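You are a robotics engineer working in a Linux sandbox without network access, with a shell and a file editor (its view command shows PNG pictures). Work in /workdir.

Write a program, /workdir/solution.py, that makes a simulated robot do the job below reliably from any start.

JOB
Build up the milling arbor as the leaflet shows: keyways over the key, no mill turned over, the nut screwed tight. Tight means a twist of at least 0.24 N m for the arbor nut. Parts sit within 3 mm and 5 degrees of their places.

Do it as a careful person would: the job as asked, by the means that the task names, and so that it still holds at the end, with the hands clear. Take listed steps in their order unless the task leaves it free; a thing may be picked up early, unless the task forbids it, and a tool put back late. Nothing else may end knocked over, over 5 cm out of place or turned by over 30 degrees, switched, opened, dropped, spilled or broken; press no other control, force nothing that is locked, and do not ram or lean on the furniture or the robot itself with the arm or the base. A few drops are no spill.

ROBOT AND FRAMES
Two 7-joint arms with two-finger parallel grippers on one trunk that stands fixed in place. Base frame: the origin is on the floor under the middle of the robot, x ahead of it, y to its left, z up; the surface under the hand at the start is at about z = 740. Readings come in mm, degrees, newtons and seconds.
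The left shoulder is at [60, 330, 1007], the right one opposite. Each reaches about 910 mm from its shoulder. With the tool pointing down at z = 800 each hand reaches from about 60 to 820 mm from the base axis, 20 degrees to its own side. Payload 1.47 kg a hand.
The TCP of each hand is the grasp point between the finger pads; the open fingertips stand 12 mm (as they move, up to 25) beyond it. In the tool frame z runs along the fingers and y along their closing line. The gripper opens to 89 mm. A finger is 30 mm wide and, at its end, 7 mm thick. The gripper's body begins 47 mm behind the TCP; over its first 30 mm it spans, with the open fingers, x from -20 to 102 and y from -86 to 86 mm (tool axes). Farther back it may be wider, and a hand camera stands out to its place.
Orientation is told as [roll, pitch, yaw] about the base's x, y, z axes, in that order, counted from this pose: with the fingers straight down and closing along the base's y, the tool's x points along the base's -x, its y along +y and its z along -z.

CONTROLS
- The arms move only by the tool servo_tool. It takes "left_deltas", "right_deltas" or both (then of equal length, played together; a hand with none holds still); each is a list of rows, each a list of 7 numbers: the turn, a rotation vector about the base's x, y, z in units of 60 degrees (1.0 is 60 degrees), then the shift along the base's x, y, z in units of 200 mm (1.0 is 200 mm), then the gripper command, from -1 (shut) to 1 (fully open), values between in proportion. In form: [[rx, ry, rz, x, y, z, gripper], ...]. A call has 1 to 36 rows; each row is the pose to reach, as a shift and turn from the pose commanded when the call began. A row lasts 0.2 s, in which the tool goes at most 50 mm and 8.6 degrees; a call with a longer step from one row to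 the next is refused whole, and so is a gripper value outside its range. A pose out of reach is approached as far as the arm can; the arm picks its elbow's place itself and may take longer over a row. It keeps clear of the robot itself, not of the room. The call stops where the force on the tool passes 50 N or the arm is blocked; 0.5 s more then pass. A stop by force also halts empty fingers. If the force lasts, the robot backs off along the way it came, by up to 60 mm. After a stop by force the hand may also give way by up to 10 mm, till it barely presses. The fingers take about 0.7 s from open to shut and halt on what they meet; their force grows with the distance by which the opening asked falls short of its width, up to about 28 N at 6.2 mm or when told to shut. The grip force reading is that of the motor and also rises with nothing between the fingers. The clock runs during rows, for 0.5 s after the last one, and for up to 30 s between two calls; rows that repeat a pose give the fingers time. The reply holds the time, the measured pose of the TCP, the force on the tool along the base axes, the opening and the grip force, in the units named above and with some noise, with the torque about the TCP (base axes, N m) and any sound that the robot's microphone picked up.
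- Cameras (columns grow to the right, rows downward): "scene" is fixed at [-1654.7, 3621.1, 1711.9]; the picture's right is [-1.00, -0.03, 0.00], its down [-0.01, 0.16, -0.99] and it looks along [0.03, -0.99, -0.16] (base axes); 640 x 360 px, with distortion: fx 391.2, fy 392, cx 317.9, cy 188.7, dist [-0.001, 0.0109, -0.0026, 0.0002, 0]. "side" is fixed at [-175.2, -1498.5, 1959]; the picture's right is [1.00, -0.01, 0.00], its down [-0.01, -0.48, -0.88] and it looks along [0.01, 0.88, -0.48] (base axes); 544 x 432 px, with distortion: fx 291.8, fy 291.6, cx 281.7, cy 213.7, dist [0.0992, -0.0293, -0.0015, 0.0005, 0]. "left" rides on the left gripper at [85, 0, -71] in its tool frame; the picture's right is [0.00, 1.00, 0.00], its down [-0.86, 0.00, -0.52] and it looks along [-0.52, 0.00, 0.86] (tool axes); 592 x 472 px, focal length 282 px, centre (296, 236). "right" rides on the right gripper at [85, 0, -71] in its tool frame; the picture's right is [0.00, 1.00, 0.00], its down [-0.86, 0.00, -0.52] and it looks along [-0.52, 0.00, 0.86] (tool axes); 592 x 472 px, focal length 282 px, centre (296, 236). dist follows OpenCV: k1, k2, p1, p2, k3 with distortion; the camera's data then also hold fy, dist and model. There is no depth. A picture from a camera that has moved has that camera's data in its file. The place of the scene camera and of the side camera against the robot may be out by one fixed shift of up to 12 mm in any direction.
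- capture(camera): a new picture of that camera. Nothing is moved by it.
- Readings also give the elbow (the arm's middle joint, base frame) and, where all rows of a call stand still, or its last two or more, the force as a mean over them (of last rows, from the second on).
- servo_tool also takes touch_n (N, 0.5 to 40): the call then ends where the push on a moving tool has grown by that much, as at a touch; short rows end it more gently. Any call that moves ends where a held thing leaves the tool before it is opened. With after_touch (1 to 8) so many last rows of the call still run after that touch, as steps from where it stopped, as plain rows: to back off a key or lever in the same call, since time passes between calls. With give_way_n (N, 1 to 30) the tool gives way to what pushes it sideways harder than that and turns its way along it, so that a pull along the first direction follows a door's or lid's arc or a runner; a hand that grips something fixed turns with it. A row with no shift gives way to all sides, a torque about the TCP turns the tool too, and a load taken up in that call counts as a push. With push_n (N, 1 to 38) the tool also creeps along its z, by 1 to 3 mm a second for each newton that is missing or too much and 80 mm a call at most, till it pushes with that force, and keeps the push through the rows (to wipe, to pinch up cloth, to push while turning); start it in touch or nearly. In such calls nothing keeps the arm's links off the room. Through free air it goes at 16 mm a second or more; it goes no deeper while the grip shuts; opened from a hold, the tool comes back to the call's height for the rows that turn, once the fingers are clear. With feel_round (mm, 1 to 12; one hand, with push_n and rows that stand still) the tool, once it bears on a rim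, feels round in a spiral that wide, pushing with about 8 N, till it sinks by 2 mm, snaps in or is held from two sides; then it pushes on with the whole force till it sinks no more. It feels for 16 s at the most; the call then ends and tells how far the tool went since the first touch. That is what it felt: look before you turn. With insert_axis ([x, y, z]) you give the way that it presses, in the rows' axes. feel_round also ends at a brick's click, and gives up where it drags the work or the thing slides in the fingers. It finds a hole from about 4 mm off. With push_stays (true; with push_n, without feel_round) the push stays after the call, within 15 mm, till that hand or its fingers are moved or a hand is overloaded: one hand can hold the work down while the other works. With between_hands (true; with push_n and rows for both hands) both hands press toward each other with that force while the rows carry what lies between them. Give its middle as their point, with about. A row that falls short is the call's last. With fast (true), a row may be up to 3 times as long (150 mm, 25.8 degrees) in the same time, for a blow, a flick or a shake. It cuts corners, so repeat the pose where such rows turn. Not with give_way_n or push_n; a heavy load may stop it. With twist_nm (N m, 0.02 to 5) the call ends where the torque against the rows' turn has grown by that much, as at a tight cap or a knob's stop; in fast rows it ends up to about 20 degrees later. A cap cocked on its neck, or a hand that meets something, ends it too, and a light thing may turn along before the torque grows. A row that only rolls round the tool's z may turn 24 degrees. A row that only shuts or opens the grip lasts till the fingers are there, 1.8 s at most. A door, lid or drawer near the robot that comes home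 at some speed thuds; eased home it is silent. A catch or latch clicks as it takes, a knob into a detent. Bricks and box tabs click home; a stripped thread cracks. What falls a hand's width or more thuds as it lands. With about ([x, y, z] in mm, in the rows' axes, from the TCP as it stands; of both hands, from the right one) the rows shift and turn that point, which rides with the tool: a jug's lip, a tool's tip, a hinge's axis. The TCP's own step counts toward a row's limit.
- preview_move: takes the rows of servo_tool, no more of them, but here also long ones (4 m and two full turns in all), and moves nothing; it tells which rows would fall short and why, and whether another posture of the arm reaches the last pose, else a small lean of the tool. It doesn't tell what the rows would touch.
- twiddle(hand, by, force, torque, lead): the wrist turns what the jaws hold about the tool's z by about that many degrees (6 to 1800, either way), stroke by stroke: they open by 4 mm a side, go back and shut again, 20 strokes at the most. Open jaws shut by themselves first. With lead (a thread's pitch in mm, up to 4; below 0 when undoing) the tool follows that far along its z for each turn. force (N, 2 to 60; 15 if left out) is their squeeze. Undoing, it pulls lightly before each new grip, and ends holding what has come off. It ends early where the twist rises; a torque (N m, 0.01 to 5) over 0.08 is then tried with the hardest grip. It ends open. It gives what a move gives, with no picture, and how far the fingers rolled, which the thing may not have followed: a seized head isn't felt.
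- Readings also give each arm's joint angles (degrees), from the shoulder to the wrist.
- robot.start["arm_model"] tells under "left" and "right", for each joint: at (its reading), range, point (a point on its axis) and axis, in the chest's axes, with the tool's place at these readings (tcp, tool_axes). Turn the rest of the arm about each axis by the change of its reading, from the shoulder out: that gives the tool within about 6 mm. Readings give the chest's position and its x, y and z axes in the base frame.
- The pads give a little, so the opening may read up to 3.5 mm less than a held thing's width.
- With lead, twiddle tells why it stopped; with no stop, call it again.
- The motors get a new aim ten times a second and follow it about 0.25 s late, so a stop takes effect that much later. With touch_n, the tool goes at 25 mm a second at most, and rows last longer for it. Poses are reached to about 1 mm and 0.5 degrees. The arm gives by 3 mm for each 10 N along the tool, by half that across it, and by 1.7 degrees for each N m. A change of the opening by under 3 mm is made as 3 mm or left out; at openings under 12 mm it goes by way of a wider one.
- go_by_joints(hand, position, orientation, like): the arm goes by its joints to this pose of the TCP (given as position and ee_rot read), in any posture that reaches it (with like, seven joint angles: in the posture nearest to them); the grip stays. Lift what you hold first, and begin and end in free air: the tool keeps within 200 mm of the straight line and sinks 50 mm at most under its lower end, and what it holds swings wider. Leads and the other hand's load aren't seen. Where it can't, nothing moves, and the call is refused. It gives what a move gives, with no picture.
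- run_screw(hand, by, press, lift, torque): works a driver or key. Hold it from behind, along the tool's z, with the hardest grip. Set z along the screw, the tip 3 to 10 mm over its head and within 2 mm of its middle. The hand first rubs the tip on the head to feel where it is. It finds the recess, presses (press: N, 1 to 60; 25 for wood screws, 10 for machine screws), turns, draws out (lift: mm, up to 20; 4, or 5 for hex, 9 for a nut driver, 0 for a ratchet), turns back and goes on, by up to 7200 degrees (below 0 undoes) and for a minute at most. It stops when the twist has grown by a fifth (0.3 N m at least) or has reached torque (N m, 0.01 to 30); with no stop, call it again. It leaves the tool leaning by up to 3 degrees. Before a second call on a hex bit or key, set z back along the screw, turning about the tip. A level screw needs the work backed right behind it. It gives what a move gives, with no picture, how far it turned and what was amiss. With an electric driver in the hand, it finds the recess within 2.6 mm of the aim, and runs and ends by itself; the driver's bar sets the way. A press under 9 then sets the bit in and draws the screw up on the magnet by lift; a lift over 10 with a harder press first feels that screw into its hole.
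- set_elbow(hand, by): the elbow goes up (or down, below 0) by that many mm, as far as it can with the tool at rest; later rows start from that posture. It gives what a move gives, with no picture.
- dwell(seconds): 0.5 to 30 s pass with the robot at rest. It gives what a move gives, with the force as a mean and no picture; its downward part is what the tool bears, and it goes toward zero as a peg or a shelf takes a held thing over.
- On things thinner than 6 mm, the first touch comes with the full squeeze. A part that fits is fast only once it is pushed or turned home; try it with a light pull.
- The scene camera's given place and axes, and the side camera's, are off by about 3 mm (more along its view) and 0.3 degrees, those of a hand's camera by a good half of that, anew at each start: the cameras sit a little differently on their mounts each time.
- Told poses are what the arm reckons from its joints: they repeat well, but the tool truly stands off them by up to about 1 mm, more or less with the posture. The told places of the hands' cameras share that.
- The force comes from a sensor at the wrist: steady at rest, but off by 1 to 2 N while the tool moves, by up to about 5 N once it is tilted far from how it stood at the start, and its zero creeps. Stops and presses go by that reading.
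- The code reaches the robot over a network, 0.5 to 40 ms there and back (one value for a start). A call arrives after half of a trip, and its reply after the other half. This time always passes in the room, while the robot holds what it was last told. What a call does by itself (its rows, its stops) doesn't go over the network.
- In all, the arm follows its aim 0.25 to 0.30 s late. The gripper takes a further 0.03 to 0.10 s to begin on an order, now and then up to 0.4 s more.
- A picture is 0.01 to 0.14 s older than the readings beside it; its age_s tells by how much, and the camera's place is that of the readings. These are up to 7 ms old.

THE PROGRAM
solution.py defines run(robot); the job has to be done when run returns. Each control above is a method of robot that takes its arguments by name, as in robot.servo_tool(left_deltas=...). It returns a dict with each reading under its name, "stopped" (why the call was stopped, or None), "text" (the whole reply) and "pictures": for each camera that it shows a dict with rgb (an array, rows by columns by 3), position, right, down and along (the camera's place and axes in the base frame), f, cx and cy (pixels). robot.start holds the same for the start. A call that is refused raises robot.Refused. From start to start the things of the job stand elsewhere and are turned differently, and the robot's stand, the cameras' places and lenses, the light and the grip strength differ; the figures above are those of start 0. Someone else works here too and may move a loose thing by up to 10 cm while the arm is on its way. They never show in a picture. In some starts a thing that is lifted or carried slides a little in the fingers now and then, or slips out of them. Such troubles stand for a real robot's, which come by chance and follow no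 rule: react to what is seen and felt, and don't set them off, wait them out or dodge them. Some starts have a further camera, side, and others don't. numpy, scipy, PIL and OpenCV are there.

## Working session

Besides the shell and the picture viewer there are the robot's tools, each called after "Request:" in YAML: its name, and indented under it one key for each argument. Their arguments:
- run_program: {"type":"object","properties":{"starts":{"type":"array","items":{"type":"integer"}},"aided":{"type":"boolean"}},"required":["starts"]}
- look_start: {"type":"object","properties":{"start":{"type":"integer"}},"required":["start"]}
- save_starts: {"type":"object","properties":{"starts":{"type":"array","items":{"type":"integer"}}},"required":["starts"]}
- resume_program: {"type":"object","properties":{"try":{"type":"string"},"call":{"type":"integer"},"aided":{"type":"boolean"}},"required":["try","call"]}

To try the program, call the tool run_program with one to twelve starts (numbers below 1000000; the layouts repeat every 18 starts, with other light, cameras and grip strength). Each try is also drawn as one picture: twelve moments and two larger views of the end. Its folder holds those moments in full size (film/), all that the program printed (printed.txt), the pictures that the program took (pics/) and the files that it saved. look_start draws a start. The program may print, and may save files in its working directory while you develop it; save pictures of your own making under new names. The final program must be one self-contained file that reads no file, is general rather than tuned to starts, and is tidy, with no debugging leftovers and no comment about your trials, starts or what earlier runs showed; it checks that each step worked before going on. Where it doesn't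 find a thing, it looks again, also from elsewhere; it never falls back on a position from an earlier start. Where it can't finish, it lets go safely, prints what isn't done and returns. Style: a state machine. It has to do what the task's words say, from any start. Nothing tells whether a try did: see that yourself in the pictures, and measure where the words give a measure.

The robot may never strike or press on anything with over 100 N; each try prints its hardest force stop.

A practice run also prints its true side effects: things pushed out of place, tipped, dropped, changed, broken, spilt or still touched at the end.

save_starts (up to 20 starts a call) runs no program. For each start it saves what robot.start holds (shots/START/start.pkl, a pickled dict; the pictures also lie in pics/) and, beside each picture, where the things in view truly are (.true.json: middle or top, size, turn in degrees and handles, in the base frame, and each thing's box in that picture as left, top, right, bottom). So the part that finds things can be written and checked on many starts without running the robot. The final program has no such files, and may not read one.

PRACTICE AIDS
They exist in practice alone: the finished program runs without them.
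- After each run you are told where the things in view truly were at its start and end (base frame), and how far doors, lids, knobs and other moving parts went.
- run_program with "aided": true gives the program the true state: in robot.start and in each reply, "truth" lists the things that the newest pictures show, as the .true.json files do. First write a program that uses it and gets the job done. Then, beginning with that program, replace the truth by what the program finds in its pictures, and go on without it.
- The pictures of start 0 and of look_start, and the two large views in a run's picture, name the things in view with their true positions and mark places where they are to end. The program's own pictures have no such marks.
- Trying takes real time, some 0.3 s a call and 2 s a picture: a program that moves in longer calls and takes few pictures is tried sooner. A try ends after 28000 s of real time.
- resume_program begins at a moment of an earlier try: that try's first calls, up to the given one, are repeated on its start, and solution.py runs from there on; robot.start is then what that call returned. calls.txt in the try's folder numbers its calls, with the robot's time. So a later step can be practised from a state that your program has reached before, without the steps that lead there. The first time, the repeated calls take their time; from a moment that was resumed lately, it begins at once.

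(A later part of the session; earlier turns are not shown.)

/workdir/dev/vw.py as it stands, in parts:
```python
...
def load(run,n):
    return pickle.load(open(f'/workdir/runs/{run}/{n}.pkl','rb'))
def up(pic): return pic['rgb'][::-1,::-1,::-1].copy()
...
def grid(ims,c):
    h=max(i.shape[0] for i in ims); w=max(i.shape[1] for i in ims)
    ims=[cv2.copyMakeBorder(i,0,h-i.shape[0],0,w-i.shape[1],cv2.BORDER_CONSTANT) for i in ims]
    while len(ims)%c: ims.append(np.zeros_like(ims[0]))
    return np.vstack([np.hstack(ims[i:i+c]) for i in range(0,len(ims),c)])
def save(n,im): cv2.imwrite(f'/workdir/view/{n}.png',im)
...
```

```bash
cd /workdir; cat dev/p4_job.py; cat dev/aid.py dev/shim.py; cat dev/vw.py dev/truths.py
```

```text
# ---------------------------------------------------------------- the job

@dataclass
class Hold:
    """A part in the fingers, in the tool's frame."""
    centre: np.ndarray          # of its upper face
    keyway: float               # the keyway's bearing less the hand's yaw


class Job:
    def __init__(self, robot):
        self.link = Link(robot)
        self.arms = [Arm(self.link, "left"), Arm(self.link, "right")]
        self.arbor = self.leaflet = None
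        self.parts = []
        self.done = 0
        self.tries = 0
        self.part = self.way = self.hold = None

    @property
    def kind(self):
        return LEAFLET_ORDER[self.done]

    @property
    def seat(self):
        return FIRST_SEAT + sum(kind.height for kind in LEAFLET_ORDER[:self.done])

    @property
    def arm(self):
        return self.way.arm

    @property
    def builders(self):
        return [arm for arm in self.arms if arm.reaches(at(self.arbor.xy, TIP + 42), tool_axes(0))]

    def other(self, arm):
        return self.arms[1 - self.arms.index(arm)]

    def balls(self):
        return obstacles(self.arbor, self.leaflet, [part for part in self.parts if part is not self.part])

    def run(self):
        state = self.survey
        while state is not None:
            log("STATE", state.__name__, self.done)
            state = state()

    def survey(self):
        views = []
        for arm in self.arms:
            arm.park()
        for arm in self.arms:
            arm.set_jaws(arm.OPEN)
            for x, y in ((560, 330), (600, 90)):
                arm.travel(np.array([x, arm.side * y, 1080.0]), arm.side * 20)
                views.append(arm.look()); tag('survey')
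            arm.park()
        self.arbor, self.leaflet, self.parts = truth_survey()
        return self.choose

    def over_arbor(self, arm):
        return arm.entry(self.arbor.xy, tool_axes(0))

    def gauge(self, arm):
        self.other(arm).park()
        arm.set_jaws(arm.OPEN)
        outward = bearing(self.arbor.xy - arm.shoulder[:2])
        yaws = outward + arm.side * np.array([45, 135, 225, 315])
        arm.travel(self.over_arbor(arm), yaws[0])
        arm.look(); tag('plate')
        arm.go(at(self.arbor.xy, TIP + 42))
        for yaw in yaws:
            arm.go(at(self.arbor.xy, TIP + 18), yaw, 0)
            arm.look(); tag('gauge')
        arm.go(at(self.arbor.xy, TIP + 42))
        arm.rise()
        arm.arbor_xy = self.arbor.xy.copy()

    def fits_arbor(self, arm, yaw, keyway):
        if keyway is None:
            return True
        return abs(arm.last_joint(self.arbor.xy, yaw + self.arbor.key - keyway)) < arm.ROLL_LIMIT

    def choose(self):
        options = []
        for self.part in [part for part in self.parts if part.kind is self.kind]:
            balls = self.balls()
            ways = [way for arm in self.builders for way in approaches(arm, self.part.xy, self.kind, [0], balls)
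                    if self.fits_arbor(way.arm, way.yaw, self.part.keyway)]
            if not ways:
                leans = [0, -4, 4, -8, 8, -12, 12, -16, 16, -20, 20]
                ways = [way for arm in self.arms for way in approaches(arm, self.part.xy, self.kind, leans, balls)]
                for way in ways:
                    way.cost += 100
            for way in ways:
                options.append((way.cost + np.linalg.norm(self.part.xy - self.arbor.xy) / 100, self.part, way))
        _, self.part, self.way = min(options, key=lambda option: option[0])
        log('way', self.part, self.way.arm.name, self.way)
        if self.arm in self.builders and self.arm.arbor_xy is None:
            self.gauge(self.arm)
        return self.inspect

    def inspect(self):
        arm, way = self.arm, self.way
        self.other(arm).park()
        arm.travel(way.entry, way.yaw, way.lean)
        arm.look(); tag('entry')
        arm.jaws = 2 * ready_opening(self.kind) / arm.OPEN - 1
        arm.go(way.hover, way.yaw, way.lean)
        view = arm.look(); tag('hover', kind=self.kind.name)
        xy, keyway = truth_part(self.kind, self.part.xy)
        moved = np.linalg.norm(xy - self.part.xy) > 6
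        self.part.xy, self.part.keyway = xy, keyway
        if moved or (way.cost < 100 and not self.fits_arbor(arm, way.yaw, keyway)):
            arm.go(way.entry)
            return self.choose
        return self.grasp

    def grasp(self):
        arm, way, kind = self.arm, self.way, self.kind
        point = grasp_point(self.part.xy, kind, way.yaw, way.lean)
        arm.go(point + 24 * UP, way.yaw, way.lean)
        arm.shift(at(point - arm.position, -27), touch_n=2)
        touch = arm.position[2]
        log('touch', touch - point[2])
        growth = fingertip(kind.diameter) - fingertip(ready_opening(kind))
        arm.shift((growth + (0 if kind is ANGLE else 0.8)) * UP)
        arm.set_jaws(0)
        floor = BENCH + touch - point[2]
        arm.look(); tag('grip', kind=kind.name, floor=floor)
        xy, keyway = truth_part(kind, self.part.xy)
        centre = (at(xy, floor + kind.height) - arm.position) @ arm.axes
        centre[1] = 0
        self.hold = Hold(centre, None if keyway is None else keyway - arm.yaw)
        log('hold', self.hold, arm.opening)
        arm.go(way.hover, way.yaw, way.lean, step=15)
        arm.go(way.entry, way.yaw, way.lean)
        return self.carry if way.cost < 100 else self.set_down

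    def set_down(self):
        arm, kind, balls = self.arm, self.kind, self.balls()
        spots = [np.array([x, y]) for x in np.arange(380.0, 640, 30) for y in np.arange(-390.0, 400, 30)]
        spots.sort(key=lambda spot: np.linalg.norm(spot - self.part.xy))
        for spot in spots:
            if (np.linalg.norm(balls[:, :2] - spot, axis=1) - balls[:, 3]).min() < kind.diameter / 2 + 45:
                continue
            if not any(np.linalg.norm(spot - other.shoulder[:2]) < 640 for other in self.builders):
                continue
            ways = list(approaches(arm, spot, kind, [self.way.lean], balls))
            if ways:
                break
        way = min(ways, key=lambda way: way.cost + abs(wrap(way.yaw - arm.yaw)) / 30)
        arm.go(way.entry, way.yaw, way.lean)
        arm.go(way.hover, way.yaw, way.lean)
        arm.shift(-(HOVER + 2) * UP, touch_n=3)
        self.part.xy = (arm.position + arm.axes @ self.hold.centre)[:2]
        self.part.keyway = None
        arm.set_jaws(ready_opening(kind))
        arm.go(way.hover)
        arm.go(way.entry)
        return self.choose

    def aim(self, yaw, bottom):
        """Where the TCP has to be for the held part to stand on the arbor's axis, its lower face at this height."""
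        return at(self.arm.arbor_xy, bottom + self.kind.height) - tool_axes(yaw) @ self.hold.centre

    @property
    def bottom(self):
        return (self.arm.position + self.arm.axes @ self.hold.centre)[2] - self.kind.height

    def carry(self):
        arm = self.arm
        if self.kind is NUT:
            yaw = bearing(self.arbor.xy - arm.shoulder[:2]) + 180
        else:
            yaw = self.arbor.key - self.hold.keyway
        arm.go(self.over_arbor(arm), yaw, 0)
        if arm.opening < self.kind.diameter - 5:
            arm.look(); tag('lost')
            raise Stuck('lost')
        arm.go(self.aim(yaw, TIP + 10), yaw, 0)
        arm.look(); tag('over', kind=self.kind.name, centre=self.hold.centre)
        arm.go(self.aim(yaw, TIP + 3), yaw, 0)
        self.parts = [part for part in self.parts if part is not self.part]
        return self.screw if self.kind is NUT else self.thread

    def thread(self):
        arm = self.arm
        goal = max(self.seat - 1.5, self.bottom - (arm.position[2] - (TIP - 45)))
        arm.shift((TIP - 8 - self.bottom) * UP, touch_n=4)
        for attempt in range(8):
            arm.shift((goal - self.bottom) * UP, touch_n=11)
            log('thread', round(self.bottom, 1), 'goal', round(goal, 1), (arm.position + arm.axes @ self.hold.centre)[:2] - arm.arbor_xy)
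            if self.bottom < goal + 5.5:
                break
            if abs(self.bottom - KEY_TOP) < 5:
                arm.shift([0, 0, 1], turn=(-1) ** attempt * 4 * (attempt + 1))
            else:
                arm.shift(at(arm.force / 3, 0))
        else:
            raise Stuck('thread')
        arm.look(); tag('in', kind=self.kind.name, centre=self.hold.centre)
        arm.set_jaws(ready_opening(self.kind))
        arm.go(at(arm.position, TIP + 42))
        return self.check

    def check(self):
        arm = self.arm
        yaw = bearing(self.arbor.xy - arm.shoulder[:2]) + arm.side * 35
        arm.jaws = 1.0
        arm.go(at(self.arbor.xy - 40 * heading(yaw), TIP + 42), yaw, 0)
        arm.look(); tag('check', kind=self.kind.name, seat=self.seat)
        arm.rise()
        self.done += 1
        return self.choose

    def screw(self):
        arm = self.arm
        arm.shift(-14 * UP, step=1.5, touch_n=4)
        log('nut at', self.bottom)
        arm.look(); tag('nut')
        yaw = arm.yaw
        for k in range(4):
            reply = self.link.call("twiddle", hand=arm.name, by=720 if k < 2 else 1000, force=15, torque=0.4, lead=1.5)
            arm.jaws = 2 * arm.opening / arm.OPEN - 1
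            arm.go(at(self.aim(yaw, 0), arm.position[2]), yaw, 0)
            if 'too hard' in reply['text']:
                break
        arm.set_jaws(0)
        arm.play([[0, 0, -k * 1.0 / 60, 0, 0, 0, -1] for k in range(1, 31)], twist_nm=0.33)
        arm.set_jaws(50)
        arm.go(at(arm.position, TIP + 42))
        arm.look(); tag('end')
        log([(t['name'],t['centre'],t['yaw'],t['tilt']) for t in _STATE['truth'] if t['centre'][2]>785])
        arm.park()
        return None


class View:
    def __init__(s, *a): pass
_ARB={0:(590,0),1:(590,150),2:(590,0),3:(590,-50),4:(590,-250),5:(640,0),6:(590,150),7:(640,100),8:(590,50),9:(590,50),10:(590,100),11:(640,100),12:(640,100),13:(590,150),14:(590,-50),15:(590,0),16:(590,150),17:(640,-100)}
_FIRST={0: [[701.0, 177.0], [718.0, -254.0], [436.0, 153.0], [446.0, -62.0]], 1: [[416.0, 366.0], [661.0, 299.0], [673.0, 152.0], [554.0, -4.0]], 2: [[707.0, 312.0], [714.0, -60.0], [482.0, 69.0], [449.0, -3.0]], 3: [[455.0, -117.0], [768.0, -408.0], [738.0, 166.0], [591.0, -330.0]], 4: [[507.0, -374.0], [634.0, -97.0], [676.0, -277.0], [745.0, -158.0]], 5: [[495.0, 417.0], [519.0, 14.0], [520.0, 135.0], [494.0, -213.0]], 6: [[687.0, 107.0], [680.0, -123.0], [701.0, 258.0], [570.0, -132.0]], 7: [[719.0, 228.0], [769.0, 55.0], [788.0, 439.0], [619.0, -218.0]], 8: [[553.0, -49.0], [617.0, -255.0], [605.0, 199.0], [729.0, 30.0]], 9: [[605.0, 176.0], [457.0, -97.0], [638.0, 394.0], [747.0, -144.0]], 10: [[546.0, 414.0], [664.0, 183.0], [633.0, 328.0], [632.0, -271.0]], 11: [[686.0, 9.0], [766.0, -61.0], [587.0, 460.0], [629.0, -174.0]], 12: [[654.0, 338.0], [555.0, 66.0], [713.0, 228.0], [709.0, -7.0]], 13: [[417.0, 57.0], [483.0, -52.0], [634.0, 313.0], [477.0, 171.0]], 14: [[713.0, 281.0], [556.0, -431.0], [730.0, 131.0], [717.0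, -412.0]], 15: [[357.0, 216.0], [437.0, 176.0], [465.0, 42.0], [668.0, 36.0]], 16: [[669.0, 93.0], [459.0, 74.0], [752.0, 246.0], [569.0, 23.0]], 17: [[537.0, 103.0], [644.0, 37.0], [790.0, -47.0], [520.0, -127.0]]}
def truth_survey():
    th={}
    for r in [{'truth':_STATE['start']}]+_REC:
        for t in r['truth']: th[(t['name'],tuple(t['centre']))]=t
    names={k.name:k for k in KINDS}
    parts=[Part(names[t['name']],np.array(t['centre'][:2])) for t in th.values() if t['name'] in names]
    s=max(_FIRST,key=lambda s:sum(any(np.allclose(p.xy,q) for p in parts) for q in _FIRST[s]))
    lf=[t for t in th.values() if t['name']=='leaflet']; log('layout',s,len(parts),lf)
    A=np.array(_ARB[s],float)
    if lf:
        c=np.array(lf[0]['centre'][:2]); b=heading(lf[0]['yaw']+90); a=heading(lf[0]['yaw']+180); c=c-b*96
    else: c=A+[200,0]; a=heading(90)
    return Arbor(A,180.0),Leaflet(c-a*210,c+a*210),parts
def truth_part(kind,xy):
    T=[t for t in _STATE['truth'] if t['name']==kind.name]
    t=min(T,key=lambda t:np.linalg.norm(t['centre'][:2]-xy))
    return np.array(t['centre'][:2]),None if kind is NUT else wrap(t['yaw']-90)
# ---- development recorder
import pickle, time
np.set_printoptions(precision=2, suppress=True)
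_LOG = open('log.txt', 'w'); _REC = []; _STATE = {'truth': [], 'start': None}
def log(*a): print(*a, file=_LOG, flush=True)
def tag(name, **kw):
    _REC[-1].update(tag=name, **kw)
class Recorder:
    def __init__(s, robot):
        s._r = robot; s.start = robot.start; s.Refused = robot.Refused; s.last = robot.start; s.n = 0
        _STATE['start'] = robot.start.get('truth'); _STATE['truth'] = robot.start.get('truth')
    def __getattr__(s, name):
        def f(**kw):
            s.n += 1
            try: r = getattr(s._r, name)(**kw)
            except s.Refused as e:
                log(s.n, name, 'REFUSED', e); raise
            if name == 'capture':
                h = kw['camera']; _STATE['truth'] = r.get('truth')
                p = dict(r['pictures'][h]); p['rgb'] = cv2.imencode('.png', p['rgb'])[1]
                _REC.append({'n': s.n, 'hand': h, 'pic': p, 'truth': r.get('truth'), 'tag': _STATE.get('state'), 'read': {k: v for k, v in s.last.items() if k.startswith(h)}})
                log(s.n, 'capture', h, len(_REC) - 1)
                return r
            s.last = r
            h = kw.get('hand') or ('left' if 'left_deltas' in kw else 'right')
            extra = [l for l in r['text'].split('\n') if not l.startswith(('left', 'right', 'chest', 'time', 'truth'))]
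            opts = {k: v for k, v in kw.items() if not k.endswith('deltas') and k not in ('hand', 'like', 'position', 'orientation')}
            log(s.n, f"{r['time_s']:.1f}", name[:5], h[0], opts or '', r[h + '_position'], r[h + '_ee_rot'], 'F', r[h + '_force'], 'T', r[h + '_wrist_torque'], 'w', r[h + '_gripper_width'], r[h + '_finger_force'], 'q', [int(v) for v in r[h + '_joint angles']], [e.replace('the force on the tool changed by as much as was asked; the commanded pose now lies on the row\'s line, as far along as the tool got', 'TOUCH') for e in extra] or '')
            return r
        return f
def run(robot):
    t0 = time.process_time()
    try: Job(Recorder(robot)).run()
    except Exception as e:
        import traceback; log(traceback.format_exc()); print('EXC', repr(e)[:200])
    finally:
        pickle.dump(_REC, open('rec.pkl', 'wb')); log('cpu', time.process_time() - t0)
import pickle,cv2,numpy as np
def load(run,n):
    return pickle.load(open(f'/workdir/runs/{run}/{n}.pkl','rb'))
def up(pic): return pic['rgb'][::-1,::-1,::-1].copy()
def big(im,k): return cv2.resize(im,None,fx=k,fy=k,interpolation=cv2.INTER_CUBIC)
def grid(ims,c):
    h=max(i.shape[0] for i in ims); w=max(i.shape[1] for i in ims)
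    ims=[cv2.copyMakeBorder(i,0,h-i.shape[0],0,w-i.shape[1],cv2.BORDER_CONSTANT) for i in ims]
    while len(ims)%c: ims.append(np.zeros_like(ims[0]))
    return np.vstack([np.hstack(ims[i:i+c]) for i in range(0,len(ims),c)])
def save(n,im): cv2.imwrite(f'/workdir/view/{n}.png',im)
def project(pic,P):
    d=np.asarray(P,float)-np.asarray(pic['position'],float)
    z=d@np.asarray(pic['along']); return np.stack([pic['cx']+pic['f']*(d@np.asarray(pic['right']))/z, pic['cy']+pic['f']*(d@np.asarray(pic['down']))/z],-1)
def warp(pic,o,u,v,nu,nv,interp=cv2.INTER_CUBIC):
    a,b=np.meshgrid(np.arange(nu),np.arange(nv))
    P=np.asarray(o,float)+a[...,None]*np.asarray(u,float)+b[...,None]*np.asarray(v,float)
    q=project(pic,P).astype(np.float32)
    return cv2.remap(pic['rgb'][...,::-1].copy(),q[...,0]-0.5,q[...,1]-0.5,interp)
def gam(im,g=0.6): return (255*(im/255.)**g).astype(np.uint8)
import json,glob,pickle,numpy as np
def truth(s):
    th={}
    for f in glob.glob(f'/workdir/shots/{s}/pics/*.true.json'):
        for x in json.load(open(f))['things']: th[(x['name'],tuple(x['centre']))]=x
    return list(th.values())
def start(s): return pickle.load(open(f'/workdir/shots/{s}/start.pkl','rb'))
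```

```bash
cd /workdir/runs; for s in 2 4 5 8; do echo "== $s"; tail -n 22 008_start$s/log.txt | cut -c1-520; done
```

```text
== 2
353 574.6 servo l  [590.5, -0.1, 972.6] [0.1, 0.5, 148.2] F [0.3, -0.5, -0.7] T [0.09, 0.06, 0.0] w 31.6 27.5 q [24, 31, 10, 73, -5, 74, 3] 
STATE screw 11
354 576.5 servo l {'touch_n': 4} [590.2, 0.3, 967.8] [0.2, 0.5, 148.2] F [0.1, -0.7, 0.3] T [0.1, 0.06, -0.01] w 31.6 28.0 q [24, 31, 10, 74, -5, 74, 2] ['stopped in row 7 (left hand): TOUCH']
nut at 943.008008329809
355 capture left 89
356 626.7 twidd l {'by': 720, 'force': 15, 'torque': 0.4, 'lead': 1.5} [590.3, 0.1, 964.0] [0.3, 0.9, 147.8] F [0.2, -0.6, 0.3] T [0.09, 0.03, 0.01] w 47.6 0.1 q [24, 31, 9, 75, -4, 72, 2] ['fingers rolled: 720.0', 'strokes: 6']
357 627.8 servo l  [590.4, -0.0, 964.1] [0.1, 0.2, 148.3] F [0.1, -0.5, -0.1] T [0.08, 0.02, 0.0] w 47.6 0.1 q [25, 31, 9, 74, -5, 74, 3] 
358 678.6 twidd l {'by': 720, 'force': 15, 'torque': 0.4, 'lead': 1.5} [590.0, 0.5, 961.0] [0.5, 0.2, 147.9] F [0.4, -0.4, 0.0] T [0.08, 0.06, 0.0] w 47.6 0.1 q [25, 31, 9, 75, -4, 73, 2] ['fingers rolled: 720.0', 'strokes: 6']
359 679.7 servo l  [590.0, -0.5, 961.0] [0.1, 0.0, 148.4] F [0.3, -0.4, -0.1] T [0.07, 0.04, 0.0] w 47.6 0.1 q [25, 31, 9, 74, -5, 73, 3] 
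360 729.5 twidd l {'by': 1000, 'force': 15, 'torque': 0.4, 'lead': 1.5} [590.4, 0.7, 958.8] [0.3, -0.3, 66.7] F [0.4, -0.6, 0.0] T [0.12, 0.05, -0.01] w 47.6 0.1 q [16, 33, 22, 74, -12, 75, -74] ['fingers rolled: 610.0', 'strokes: 6', 'stopped: the twist at the wrist rose to the torque asked for']
361 732.6 servo l  [590.2, -0.7, 958.4] [-0.1, -0.1, 148.0] F [0.4, -0.4, -0.1] T [0.07, 0.06, -0.01] w 47.6 0.0 q [25, 32, 9, 74, -5, 73, 2] 
362 761.1 twidd l {'by': 1000, 'force': 15, 'torque': 0.4, 'lead': 1.5} [589.8, 0.6, 958.3] [0.0, -0.2, 133.1] F [0.2, -0.4, 0.0] T [0.06, 0.05, 0.0] w 47.6 0.1 q [23, 32, 11, 74, -6, 73, -11] ['fingers rolled: 195.0', 'strokes: 4', 'stopped: the twist at the wrist rose to the torque asked for']
363 762.6 servo l  [590.5, 0.0, 958.3] [0.0, -0.2, 148.2] F [0.5, -0.7, 0.0] T [0.11, 0.08, -0.01] w 47.6 0.1 q [25, 32, 9, 74, -5, 73, 2] 
364 764.1 servo l  [590.6, 0.1, 958.4] [0.0, -0.2, 148.2] F [0.2, -0.6, 0.0] T [0.24, -0.02, -0.1] w 32.1 27.9 q [25, 32, 9, 74, -5, 73, 2] 
365 768.0 servo l {'twist_nm': 0.33} [590.7, 0.0, 958.4] [0.0, -0.2, 139.5] F [0.1, -0.3, 0.2] T [0.02, 0.09, -0.07] w 31.6 28.0 q [24, 32, 10, 74, -6, 73, -5] ['stopped in row 10 (left hand): the torque grew by the amount asked; the commanded pose is now the measured one']
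366 769.4 servo l  [590.7, -0.1, 958.4] [0.0, -0.2, 139.5] F [0.5, -0.5, -0.1] T [0.08, 0.08, -0.01] w 49.6 0.0 q [24, 32, 10, 74, -6, 73, -5] 
367 770.5 servo l  [590.8, -0.4, 987.0] [0.0, -0.2, 139.5] F [0.3, -0.5, -0.2] T [0.09, 0.05, 0.0] w 49.6 0.1 q [24, 32, 10, 70, -5, 78, -5] 
368 capture left 90
[('side mill', [590.0, 0.0, 855.0], -92.0, 0), ('slab mill', [590.0, 0.0, 831.0], -92.0, 0), ('side mill', [590.0, 0.0, 807.0], -92.0, 0), ('angle mill', [590.0, 0.0, 881.0], -94.0, 0), ('short collar', [590.0, 0.0, 891.0], -95.0, 0), ('running bush', [590.0, 0.0, 907.0], -95.0, 0), ('long collar', [590.0, 0.0, 926.0], -96.0, 0), ('arbor nut', [590.0, 0.0, 941.0], -84.0, 0), ('leaflet', [877.0, -76.0, 873.0], -91.0, 0)]
369 771.8 servo l  [590.4, -0.2, 1029.9] [0.0, -0.1, 139.5] F [0.4, -0.4, 0.0] T [0.07, 0.06, 0.0] w 49.6 0.1 q [25, 32, 10, 61, -5, 85, -5] 
370 775.1 go_by l  [380.4, 459.6, 1096.8] [-0.2, 0.1, 100.0] F [0.2, -0.6, -0.2] T [0.1, 0.04, -0.01] w 49.6 0.1 q [-20, -25, -1, 120, 0, 85, -101] 
cpu 3.615935342
== 4
346 553.5 servo r  [590.1, -249.8, 980.3] [0.2, -0.1, -171.3] F [-0.1, -0.4, -0.9] T [0.07, -0.02, 0.0] w 31.5 27.4 q [13, 12, -5, 99, 1, 68, 0] 
347 capture right 87
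348 554.7 servo r  [590.0, -249.7, 972.8] [0.2, -0.1, -171.3] F [-0.2, -0.2, -0.8] T [0.03, -0.03, 0.0] w 31.5 27.5 q [13, 12, -5, 100, 1, 67, 0] 
STATE screw 11
349 556.3 servo r {'touch_n': 4} [590.6, -248.8, 967.3] [0.1, -0.1, -171.3] F [-0.2, 0.1, -0.1] T [0.14, 0.01, 0.03] w 31.5 27.4 q [13, 12, -5, 100, 1, 66, 0] ['stopped in row 6 (right hand): TOUCH']
nut at 941.7149698111336
350 capture right 88
351 606.7 twidd r {'by': 720, 'force': 15, 'torque': 0.4, 'lead': 1.5} [589.8, -249.2, 964.5] [-0.1, 0.4, -171.7] F [-0.1, -0.3, -0.3] T [0.06, -0.02, 0.01] w 47.6 0.0 q [7, 12, 1, 101, 0, 65, 0] ['fingers rolled: 720.0', 'strokes: 6']
352 607.8 servo r  [589.5, -250.2, 964.5] [-0.1, 0.4, -171.2] F [0.0, -0.4, -0.3] T [0.07, 0.0, 0.0] w 47.6 0.1 q [7, 12, 1, 102, 0, 65, 0] 
353 658.1 twidd r {'by': 720, 'force': 15, 'torque': 0.4, 'lead': 1.5} [590.2, -249.1, 962.1] [-0.3, 0.7, -171.6] F [-0.4, -0.4, -0.6] T [0.07, -0.06, 0.01] w 48.1 0.2 q [5, 12, 3, 102, 0, 64, 0] ['fingers rolled: 720.0', 'strokes: 6']
354 659.2 servo r  [590.1, -250.0, 962.1] [0.0, 0.0, -171.1] F [-0.3, -0.6, -0.5] T [0.1, -0.04, 0.0] w 48.1 0.1 q [5, 12, 3, 101, 0, 65, 0] 
355 710.1 twidd r {'by': 1000, 'force': 15, 'torque': 0.4, 'lead': 1.5} [589.9, -249.3, 958.4] [0.0, 0.0, 84.4] F [-0.5, -0.5, -0.2] T [0.09, -0.08, 0.0] w 47.6 0.0 q [13, 13, -5, 102, 1, 64, 103] ['fingers rolled: 626.0', 'strokes: 6', 'stopped: it turns too hard, or the strokes slip, at about 0.39 N m']
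356 713.9 servo r  [590.0, -249.5, 958.2] [0.1, 0.0, -171.5] F [-0.2, -0.6, -0.4] T [0.1, -0.04, 0.0] w 47.6 0.0 q [5, 13, 3, 102, -1, 64, 0] 
357 715.2 servo r  [590.0, -248.8, 958.5] [0.1, 0.0, -171.4] F [-0.5, 0.2, 0.0] T [0.25, -0.02, -0.06] w 32.0 27.6 q [5, 13, 3, 102, -1, 64, 0] 
358 720.7 servo r {'twist_nm': 0.33} [589.8, -248.9, 958.4] [-0.3, -0.3, 175.5] F [0.0, 2.0, -0.4] T [-0.01, -0.09, -0.06] w 31.5 27.7 q [6, 13, 2, 101, 0, 65, 13] ['stopped in row 15 (right hand): the torque grew by the amount asked; the commanded pose is now the measured one']
359 722.1 servo r  [590.1, -249.2, 958.3] [-0.2, -0.3, 175.9] F [-0.4, -0.2, -0.4] T [0.05, -0.07, 0.0] w 49.7 0.1 q [6, 13, 2, 101, 0, 65, 13] 
360 723.2 servo r  [589.5, -249.2, 987.2] [-0.2, -0.3, 175.9] F [-0.2, -0.5, -0.5] T [0.09, -0.03, 0.0] w 49.7 0.1 q [6, 12, 2, 98, 0, 69, 13] 
361 capture right 89
[('side mill', [590.0, -250.0, 807.0], -91.0, 0), ('slab mill', [590.0, -250.0, 831.0], -92.0, 0), ('side mill', [590.0, -250.0, 855.0], -92.0, 0), ('long collar', [590.0, -250.0, 926.0], -94.0, 0), ('angle mill', [590.0, -250.0, 881.0], -92.0, 0), ('running bush', [590.0, -250.0, 907.0], -93.0, 0), ('arbor nut', [590.0, -250.0, 941.0], 134.0, 0), ('leaflet', [890.0, -179.0, 873.0], -93.0, 0)]
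362 724.6 servo r  [589.9, -248.8, 1029.6] [0.2, -0.2, 175.9] F [-0.5, -0.6, -0.4] T [0.1, -0.07, 0.0] w 49.7 0.1 q [6, 11, 2, 92, 0, 76, 13] 
363 727.6 go_by r  [378.9, -459.8, 1096.3] [0.0, 0.1, -100.2] F [-0.3, -0.5, -0.3] T [0.09, -0.04, 0.0] w 49.7 0.1 q [-20, -25, -1, 120, 0, 85, -101] 
cpu 3.699890893
== 5
366 574.1 servo l  [640.6, 0.3, 979.3] [0.1, 0.1, 150.3] F [1.4, -0.6, -0.8] T [0.09, 0.21, -0.01] w 31.7 27.8 q [25, 44, 9, 50, -6, 85, 2] 
367 capture left 89
368 575.3 servo l  [640.3, 0.3, 972.7] [0.1, 0.1, 150.3] F [0.9, -0.4, -0.8] T [0.05, 0.14, 0.0] w 31.7 28.4 q [24, 44, 9, 51, -6, 83, 2] 
STATE screw 11
369 577.5 servo l {'touch_n': 4} [640.7, 0.1, 967.2] [0.1, 0.1, 150.3] F [0.7, -0.7, 0.2] T [0.1, 0.13, 0.0] w 31.7 27.8 q [24, 44, 9, 53, -6, 82, 2] ['stopped in row 8 (left hand): TOUCH']
nut at 942.1104975611217
370 capture left 90
371 627.8 twidd l {'by': 720, 'force': 15, 'torque': 0.4, 'lead': 1.5} [640.3, 0.5, 963.5] [-0.2, 0.1, 150.1] F [1.1, -1.3, -0.2] T [0.2, 0.16, 0.01] w 47.6 0.1 q [26, 43, 5, 54, -4, 81, 1] ['fingers rolled: 720.0', 'strokes: 6']
372 628.9 servo l  [640.0, -0.8, 963.7] [-0.2, 0.1, 150.1] F [1.4, -0.9, -0.6] T [0.15, 0.22, -0.01] w 47.6 0.1 q [26, 44, 5, 54, -4, 81, 1] 
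373 680.0 twidd l {'by': 720, 'force': 15, 'torque': 0.4, 'lead': 1.5} [639.9, 0.5, 960.9] [-0.2, 0.4, 149.5] F [0.9, -0.6, 0.2] T [0.1, 0.13, 0.0] w 47.6 0.1 q [27, 43, 5, 56, -3, 80, 0] ['fingers rolled: 720.0', 'strokes: 6']
374 681.2 servo l  [640.5, 0.3, 960.7] [-0.1, 0.0, 150.2] F [1.0, -0.5, 0.0] T [0.09, 0.14, 0.0] w 47.6 0.1 q [27, 44, 5, 54, -3, 81, 1] 
375 731.4 twidd l {'by': 1000, 'force': 15, 'torque': 0.4, 'lead': 1.5} [640.1, 1.1, 957.8] [0.0, 0.1, 68.0] F [1.1, -0.6, 0.2] T [0.1, 0.14, 0.0] w 47.6 0.0 q [20, 44, 18, 55, -12, 81, -76] ['fingers rolled: 610.0', 'strokes: 6', 'stopped: it turns too hard, or the strokes slip, at about 0.37 N m']
376 734.6 servo l  [640.2, -0.0, 958.0] [0.0, 0.1, 150.3] F [1.3, -1.0, 0.0] T [0.16, 0.18, -0.01] w 47.6 0.0 q [27, 43, 4, 55, -3, 81, 1] 
377 735.9 servo l  [640.3, 0.3, 958.1] [-0.1, 0.0, 150.3] F [1.6, 1.7, 0.0] T [0.23, 0.19, 0.02] w 31.7 27.7 q [27, 44, 4, 55, -3, 81, 1] 
378 736.9 servo l {'twist_nm': 0.33} [640.3, 0.2, 958.1] [-0.2, 0.0, 149.5] F [1.1, -0.6, -0.1] T [0.36, 0.09, -0.13] w 31.7 27.7 q [27, 44, 5, 55, -3, 81, 0] ['stopped in row 3 (left hand): the torque grew by the amount asked; the commanded pose is now the measured one']
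379 738.2 servo l  [640.3, 0.2, 958.1] [-0.2, 0.0, 150.0] F [0.9, -1.0, -0.1] T [0.17, 0.13, -0.01] w 49.7 0.0 q [27, 44, 4, 55, -3, 81, 1] 
380 739.3 servo l  [640.2, 0.5, 987.0] [-0.2, 0.0, 150.0] F [1.5, -1.0, 0.1] T [0.16, 0.22, 0.0] w 49.7 0.1 q [27, 45, 4, 48, -3, 86, 1] 
381 capture left 91
[('long collar', [640.0, 0.0, 926.0], -92.0, 0), ('side mill', [640.0, 0.0, 807.0], -91.0, 0), ('slab mill', [640.0, 0.0, 831.0], -89.0, 0), ('side mill', [640.0, 0.0, 855.0], -92.0, 0), ('angle mill', [640.0, 0.0, 881.0], -91.0, 0), ('running bush', [640.0, 0.0, 907.0], -92.0, 0), ('arbor nut', [640.0, 0.0, 941.0], 79.0, 0), ('leaflet', [938.0, 79.0, 873.0], -89.0, 0)]
382 740.7 servo l  [622.5, 10.1, 1029.5] [0.3, 0.1, 150.0] F [1.2, -0.7, 0.2] T [0.09, 0.18, -0.01] w 49.7 0.1 q [26, 40, 5, 50, -3, 90, 0] 
383 743.5 go_by l  [379.0, 460.1, 1096.5] [0.0, -0.1, 99.8] F [1.9, -0.6, 0.2] T [0.1, 0.27, 0.01] w 49.7 0.1 q [-20, -25, -1, 120, 0, 85, -101] 
cpu 3.73294535
== 8
354 571.9 servo l  [589.7, 50.6, 979.8] [0.0, -0.1, 152.3] F [-0.5, 0.5, -1.1] T [-0.07, -0.06, -0.02] w 31.5 28.4 q [16, 26, 14, 81, -6, 73, 4] 
355 capture left 88
356 573.1 servo l  [589.9, 50.2, 972.7] [0.0, -0.1, 152.3] F [-0.3, 0.5, -1.0] T [-0.08, -0.03, -0.01] w 31.5 28.5 q [16, 26, 14, 81, -6, 72, 4] 
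STATE screw 11
357 574.5 servo l {'touch_n': 4} [589.9, 50.5, 968.3] [0.0, -0.2, 152.3] F [-1.6, 2.2, -0.4] T [-0.03, 0.01, -0.01] w 31.5 27.7 q [16, 26, 14, 82, -6, 72, 4] ['stopped in row 5 (left hand): TOUCH']
nut at 943.2108011608533
358 capture left 89
359 625.7 twidd l {'by': 720, 'force': 15, 'torque': 0.4, 'lead': 1.5} [589.7, 51.0, 965.3] [0.8, 0.2, 151.9] F [-0.4, 0.8, -0.8] T [-0.11, -0.04, -0.03] w 48.0 0.1 q [18, 25, 11, 83, -4, 71, 2] ['fingers rolled: 720.0', 'strokes: 6']
360 626.8 servo l  [589.9, 50.0, 965.6] [0.2, 0.0, 152.1] F [-0.5, 0.7, -0.7] T [-0.1, -0.06, -0.02] w 48.0 0.1 q [19, 26, 11, 83, -5, 71, 3] 
361 677.9 twidd l {'by': 720, 'force': 15, 'torque': 0.4, 'lead': 1.5} [590.4, 50.7, 962.1] [1.0, -0.3, 152.0] F [-0.2, 0.6, -0.6] T [-0.08, -0.03, -0.03] w 47.5 0.1 q [19, 26, 10, 82, -3, 71, 2] ['fingers rolled: 720.0', 'strokes: 6']
362 679.1 servo l  [589.3, 50.1, 962.0] [0.1, 0.0, 152.1] F [-0.2, 0.6, -0.4] T [-0.08, -0.04, -0.02] w 47.5 0.0 q [20, 25, 10, 83, -4, 70, 2] 
363 729.7 twidd l {'by': 1000, 'force': 15, 'torque': 0.4, 'lead': 1.5} [590.4, 50.1, 958.9] [0.1, -0.5, 71.2] F [-0.2, 0.6, -0.3] T [-0.07, -0.02, -0.03] w 47.5 0.1 q [11, 27, 22, 83, -11, 71, -74] ['fingers rolled: 609.0', 'strokes: 6', 'stopped: it turns too hard, or the strokes slip, at about 0.37 N m']
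364 732.9 servo l  [589.4, 50.4, 958.9] [0.1, -0.2, 152.2] F [-0.3, 0.7, -0.3] T [-0.1, -0.04, -0.03] w 47.5 0.0 q [20, 26, 9, 83, -4, 70, 2] 
365 734.2 servo l  [589.6, 50.8, 958.9] [0.0, -0.2, 152.3] F [0.4, 1.9, -0.2] T [0.07, -0.14, 0.0] w 31.5 28.2 q [20, 26, 9, 83, -4, 70, 2] 
366 737.3 servo l {'twist_nm': 0.33} [589.8, 50.7, 958.9] [0.0, -0.2, 147.7] F [-0.5, 1.7, -0.3] T [0.08, -0.18, -0.11] w 31.5 28.2 q [19, 26, 10, 83, -4, 70, -1] ['stopped in row 6 (left hand): the torque grew by the amount asked; the commanded pose is now the measured one']
367 738.7 servo l  [589.8, 50.7, 958.9] [0.0, -0.2, 147.7] F [-0.4, 0.6, -0.4] T [-0.09, -0.05, -0.03] w 49.5 0.1 q [19, 26, 10, 83, -4, 70, -1] 
368 739.8 servo l  [589.9, 50.7, 986.8] [0.0, -0.2, 147.7] F [-0.2, 0.7, -0.3] T [-0.1, -0.02, -0.04] w 49.5 0.0 q [19, 25, 10, 79, -4, 75, -1] 
369 capture left 90
[('long collar', [590.0, 50.0, 794.0], -89.0, 0), ('side mill', [590.0, 50.0, 855.0], -91.0, 0), ('slab mill', [590.0, 50.0, 831.0], -92.0, 0), ('short collar', [590.0, 50.0, 891.0], -92.0, 0), ('side mill', [590.0, 50.0, 807.0], -90.0, 0), ('long collar', [590.0, 50.0, 868.0], -93.0, 0), ('angle mill', [590.0, 50.0, 881.0], -92.0, 0), ('running bush', [590.0, 50.0, 907.0], -93.0, 0), ('long collar', [590.0, 50.0, 926.0], -93.0, 0), ('arbor nut', [590.0, 50.0, 941.0], 137.0, 0), ('leaflet', [884.0, 116.0, 873.0], -
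370 741.2 servo l  [589.7, 50.7, 1030.1] [0.0, -0.1, 147.7] F [-0.3, 0.7, -0.6] T [-0.11, -0.03, -0.03] w 49.5 0.0 q [20, 25, 10, 72, -4, 82, -1] 
371 743.9 go_by l  [379.5, 461.0, 1096.1] [-0.2, 0.1, 99.9] F [-0.1, 0.7, -0.4] T [-0.11, -0.01, -0.03] w 49.5 0.0 q [-20, -25, -1, 120, 0, 85, -101] 
cpu 3.366409473
```

```bash
cd /workdir/runs; for s in 3 7 10; do echo "== $s"; tail -n 32 008_start$s/log.txt | cut -c1-420 | grep -v '^  '; done; ls 008_start3
```

```text
== 3
227 capture left 59
228 378.5 servo l  [550.1, -49.6, 1029.7] [0.0, 0.0, -0.8] F [0.3, 0.1, -0.1] T [-0.02, 0.06, -0.01] w 88.8 0.0 q [16, 34, 35, 63, -19, 86, -133] 
STATE choose 7
way Part(kind=Kind(name='angle mill', diameter=48, height=11), xy=array([ 487., -238.]), keyway=None) left Approach(arm=<<run_path>.Arm object at 0x7f85cefb92b0>, yaw=np.float64(-180.0), lean=0, cost=0.0)
STATE inspect 7
229 383.8 go_by l  [448.2, -187.6, 1029.9] [0.0, -0.1, 179.8] F [0.0, 0.2, -0.2] T [-0.03, 0.01, -0.01] w 88.8 0.1 q [51, 40, 3, 49, -2, 90, 53] 
230 capture left 60
231 386.2 servo l  [487.6, -237.5, 798.0] [0.0, -0.1, -179.7] F [-0.3, 0.0, -0.1] T [-0.01, -0.01, -0.01] w 62.0 0.0 q [52, 63, 0, 46, 0, 70, 53] 
232 capture left 61
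STATE grasp 7
233 387.6 servo l  [486.8, -237.8, 784.9] [0.0, 0.2, 179.8] F [0.1, 0.3, -0.1] T [-0.04, 0.03, -0.01] w 62.0 0.1 q [53, 64, 0, 47, 0, 68, 53] 
234 390.3 servo l {'touch_n': 2} [486.9, -237.8, 760.9] [-0.1, 0.2, 179.8] F [0.2, 0.3, 0.3] T [-0.05, 0.03, 0.01] w 62.0 0.2 q [52, 66, 0, 47, 0, 66, 53] ['stopped in row 11 (left hand): TOUCH']
touch 0.491667355485788
235 391.5 servo l  [486.6, -237.4, 763.6] [-0.1, 0.2, 179.8] F [-0.2, 0.4, -0.5] T [-0.07, -0.01, 0.0] w 62.0 0.2 q [53, 66, 0, 47, 0, 66, 53] 
236 393.1 servo l  [486.6, -237.5, 763.7] [0.0, 0.2, 179.8] F [-0.4, 0.7, -0.2] T [-0.08, -0.02, -0.01] w 47.5 27.6 q [53, 66, 0, 47, 0, 66, 53] 
237 capture left 62
hold Hold(centre=array([ 0.36,  0.  , 12.21]), keyway=-177.8) 47.5
238 394.6 servo l  [487.0, -237.6, 798.7] [0.0, 0.2, 179.8] F [-0.2, 0.1, -0.1] T [-0.03, -0.01, 0.0] w 21.4 2.8 q [52, 63, 0, 46, 0, 69, 53] ['stopped in row 5 (left hand): the held thing left the tool; the commanded pose is now the measured one']
Traceback (most recent call last):
<run_path>.Stuck: the left hand did not get to [ 487. -238.  798.]

cpu 2.141832594
== 7
STATE inspect 1
57 89.2 go_by l  [602.9, -23.0, 1030.0] [0.0, -0.1, -150.3] F [0.1, 0.0, -0.3] T [-0.02, 0.02, -0.01] w 88.3 0.1 q [33, 40, -1, 49, 1, 90, 62] 
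58 capture left 17
59 91.6 servo l  [603.3, -22.9, 797.2] [0.0, 0.1, -149.9] F [-0.1, 0.1, -0.2] T [-0.03, -0.01, 0.0] w 65.5 0.0 q [34, 45, -1, 79, 1, 55, 62] 
60 capture left 18
STATE grasp 1
61 92.8 servo l  [602.8, -23.3, 783.5] [0.0, 0.1, -149.9] F [0.0, 0.1, -0.3] T [-0.02, 0.01, -0.01] w 65.5 0.0 q [34, 46, -1, 79, 1, 53, 62] 
62 95.5 servo l {'touch_n': 2} [603.0, -23.4, 760.1] [0.0, 0.1, -149.9] F [0.2, 0.0, 0.3] T [-0.02, 0.03, 0.0] w 65.5 0.0 q [34, 49, -1, 79, 1, 51, 62] ['stopped in row 11 (left hand): TOUCH']
touch 0.6126278733655681
63 96.8 servo l  [602.6, -23.3, 763.7] [0.0, 0.1, -149.9] F [-0.1, 0.0, -0.2] T [0.0, -0.01, -0.01] w 65.5 0.1 q [34, 48, -1, 79, 1, 51, 62] 
64 98.2 servo l  [602.6, -23.3, 763.6] [-0.1, 0.1, -149.9] F [0.3, -0.3, -0.4] T [0.02, 0.03, -0.01] w 51.6 28.6 q [34, 48, -1, 79, 1, 51, 62] 
65 capture left 19
hold Hold(centre=array([ 0.47,  0.  , 12.99]), keyway=167.9) 51.6
66 99.8 servo l  [603.8, -23.3, 797.9] [-0.1, 0.1, -149.9] F [0.0, 0.0, -1.5] T [-0.01, 0.0, 0.0] w 51.6 27.8 q [34, 45, -1, 78, 1, 55, 62] 
67 102.1 servo l  [602.8, -22.4, 1029.5] [0.1, -0.1, -149.8] F [0.1, 0.0, -1.3] T [-0.01, 0.02, 0.0] w 51.6 27.7 q [33, 40, -1, 49, 1, 90, 62] 
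STATE carry 1
68 106.9 servo l  [631.3, 72.0, 1029.1] [0.1, 0.0, 55.8] F [0.0, 0.0, -1.3] T [-0.01, -0.01, -0.01] w 51.6 27.8 q [11, 34, 21, 60, -12, 86, -94] 
69 108.9 servo l  [640.4, 100.4, 1029.8] [0.0, -0.1, 12.3] F [0.2, 0.1, -0.3] T [-0.01, 0.03, -0.01] w 0.7 3.6 q [4, 34, 28, 62, -15, 86, -138] ['heard: thud', 'stopped in row 8 (left hand): the held thing left the tool; the commanded pose is now the measured one']
Traceback (most recent call last):
<run_path>.Stuck: the left hand did not get to [ 640.  100. 1030.]

cpu 0.833528419
== 10
way Part(kind=Kind(name='long collar', diameter=27, height=16), xy=array([639., 483.]), keyway=None) left Approach(arm=<<run_path>.Arm object at 0x7f2e836452b0>, yaw=np.float64(-180.0), lean=0, cost=0.0)
STATE inspect 10
339 557.5 go_by l  [638.9, 483.5, 1029.9] [0.1, -0.1, -179.9] F [-0.8, 0.0, 0.0] T [-0.01, -0.14, 0.0] w 88.9 0.1 q [-14, 25, 0, 72, 0, 81, -14] 
340 capture left 80
341 559.8 servo l  [639.1, 483.0, 801.9] [0.1, 0.1, -180.0] F [-1.0, 0.0, 0.1] T [0.0, -0.17, 0.01] w 40.5 0.1 q [-14, 35, 0, 95, 0, 49, -15] 
342 capture left 81
STATE grasp 10
343 561.0 servo l  [638.8, 483.1, 787.8] [-0.4, 0.0, -180.0] F [-1.0, 0.0, 0.0] T [-0.01, -0.16, 0.01] w 40.5 0.0 q [-14, 36, 0, 95, 0, 47, -14] 
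344 563.7 servo l {'touch_n': 2} [638.9, 483.0, 764.6] [-0.3, 0.0, -180.0] F [-0.9, 0.0, 0.3] T [0.0, -0.16, 0.01] w 40.5 0.1 q [-14, 39, 0, 95, 0, 44, -14] ['stopped in row 11 (left hand): TOUCH']
touch 0.8157086130159996
345 564.8 servo l  [638.9, 483.1, 766.2] [-0.4, 0.0, -180.0] F [-0.7, -0.1, 0.0] T [0.01, -0.12, 0.01] w 40.5 0.0 q [-14, 39, 0, 96, 0, 44, -14] 
346 566.4 servo l  [638.9, 483.1, 766.2] [-0.4, 0.0, -180.0] F [-0.9, -0.2, 0.2] T [0.01, -0.14, 0.01] w 26.8 27.7 q [-14, 39, 0, 96, 0, 44, -14] 
347 capture left 82
hold Hold(centre=array([0.1 , 0.  , 9.38]), keyway=324.0) 26.8
348 568.0 servo l  [639.0, 483.2, 802.1] [0.1, 0.0, -180.0] F [-1.1, -0.1, -0.5] T [0.01, -0.18, 0.01] w 26.8 28.1 q [-14, 35, 0, 95, 0, 49, -15] 
349 570.4 servo l  [638.4, 483.5, 1029.7] [0.1, 0.0, -179.9] F [-0.8, -0.1, -0.4] T [0.01, -0.14, 0.01] w 26.8 28.3 q [-14, 25, 0, 73, 0, 81, -15] 
STATE carry 10
350 572.8 servo l  [598.4, 161.3, 1029.3] [-0.4, 0.1, -150.1] F [-0.7, -0.5, 0.0] T [0.04, -0.11, 0.02] w 0.0 19.3 q [12, 17, 6, 84, -2, 78, 48] ['heard: thud', 'stopped in row 11 (left hand): the held thing left the tool; the commanded pose is now the measured one']
Traceback (most recent call last):
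<run_path>.Stuck: the left hand did not get to [ 590.  100. 1030.]

cpu 3.361757376
calls.txt
film
film.png
log.txt
pics
printed.txt
rec.pkl
solution.py
```

View /workdir/runs/008_start7/film.png

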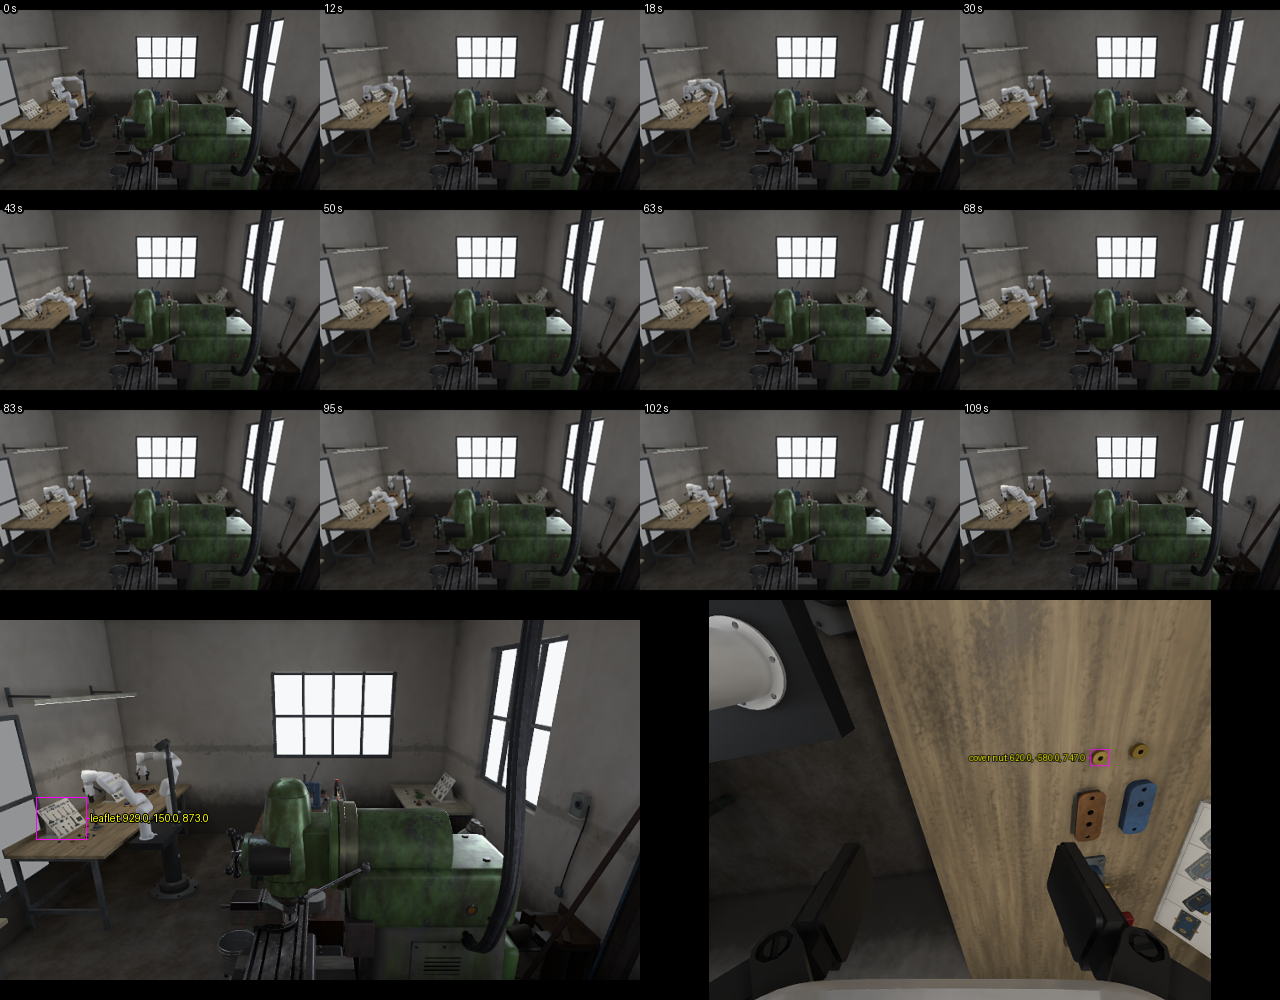

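```bash
cd /workdir/runs; ls 008_start7/film 008_start7/pics | head -50; cat 008_start7/printed.txt | cut -c1-1500; cat 008_start10/printed.txt | cut -c1-1500
```

```text
008_start7/film:
00_0s.png
01_12s.png
02_18s.png
03_30s.png
04_43s.png
05_50s.png
06_63s.png
07_68s.png
08_83s.png
09_95s.png
10_102s.png
11_109s.png

008_start7/pics:
000_left.json
000_left.png
000_right.json
000_right.png
000_scene.json
000_scene.png
000_side.json
000_side.png
006_left.json
006_left.png
008_left.json
008_left.png
013_right.json
013_right.png
016_right.json
016_right.png
021_left.json
021_left.png
024_left.json
024_left.png
027_left.json
027_left.png
029_left.json
029_left.png
032_left.json
032_left.png
036_left.json
036_left.png
039_left.json
039_left.png
043_left.json
043_left.png
045_left.json
045_left.png
051_left.json
EXC Stuck('the left hand did not get to [ 640.  100. 1030.]')
EXC Stuck('the left hand did not get to [ 590.  100. 1030.]')
```

```bash
cd /workdir/dev; cat > recs.py <<'E'
import pickle,glob,cv2,numpy as np,os
from vw import *
def rec(run):
    R=pickle.load(open(f'/workdir/runs/{run}/rec.pkl','rb'))
    for r in R:
        r['pic']['rgb']=cv2.imdecode(r['pic']['rgb'],1); r['run']=run
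    return R
RUNS=[os.path.basename(os.path.dirname(p)) for p in sorted(glob.glob('/workdir/runs/*/rec.pkl'))]
E
python -c "
from recs import *
import collections
for run in RUNS:
    R=rec(run); print(run,dict(collections.Counter(r['tag'] for r in R)))
R=rec('008_start2')
print({k:v for k,v in R[0]['pic'].items() if k!='rgb'}, R[0]['truth'][:2])
save('a',grid([up(r['pic']) for r in R if r['tag']=='survey'],2))
"
```

```text
006_start9 {'survey': 4, 'plate': 2, 'gauge': 8, 'entry': 14, 'hover': 14, 'grip': 11, 'over': 11, 'in': 10, 'check': 10}
007_start9 {'entry': 1, 'hover': 1, 'grip': 1, 'over': 1, 'nut': 1, None: 4}
008_start10 {'survey': 4, 'plate': 1, 'gauge': 4, 'entry': 15, 'hover': 15, 'grip': 14, 'over': 10, 'in': 10, 'check': 10}
008_start17 {'survey': 4, 'plate': 1, 'gauge': 4, 'entry': 11, 'hover': 11, 'grip': 9, 'over': 8, 'in': 8, 'check': 8}
008_start2 {'survey': 4, 'plate': 2, 'gauge': 8, 'entry': 14, 'hover': 14, 'grip': 13, 'over': 12, 'in': 11, 'check': 11, 'nut': 1, 'end': 1}
008_start3 {'survey': 4, 'plate': 2, 'gauge': 8, 'entry': 10, 'hover': 10, 'grip': 8, 'over': 7, 'in': 7, 'check': 7}
008_start4 {'survey': 4, 'plate': 1, 'gauge': 4, 'entry': 16, 'hover': 16, 'grip': 13, 'over': 12, 'in': 11, 'check': 11, 'nut': 1, 'end': 1}
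008_start5 {'survey': 4, 'plate': 2, 'gauge': 8, 'entry': 14, 'hover': 14, 'grip': 14, 'over': 12, 'in': 11, 'check': 11, 'nut': 1, 'end': 1}
008_start7 {'survey': 4, 'plate': 1, 'gauge': 4, 'entry': 3, 'hover': 3, 'grip': 2, 'over': 1, 'in': 1, 'check': 1}
008_start8 {'survey': 4, 'plate': 2, 'gauge': 8, 'entry': 14, 'hover': 14, 'grip': 13, 'over': 12, 'in': 11, 'check': 11, 'nut': 1, 'end': 1}
{'position': array([ 479. ,  300.8, 1150. ]), 'right': array([-0.3401,  0.9404, -0.0055]), 'down': array([0.8042, 0.2938, 0.5167]), 'along': array([ 0.4875,  0.1714, -0.8562]), 'f': 282.5, 'cx': 296.0, 'cy': 236.0, 'age_s': 0.044} [{'name': 'long collar', 'centre': [707.0, 312.0, 748.0], 'size': [27.0, 27.0, 16.0], 'yaw': 37.0, 'tilt': 0, 'foot_top_z': [740.0, 756.0]}, {'name': 'side mill', 'centre': [714.0, -60.0, 745.0], 'size': [52.0, 52.0, 10.0], 'yaw': 100.0, 'tilt': 0, 'foot_top_z': [740.0, 750.0]}]
```

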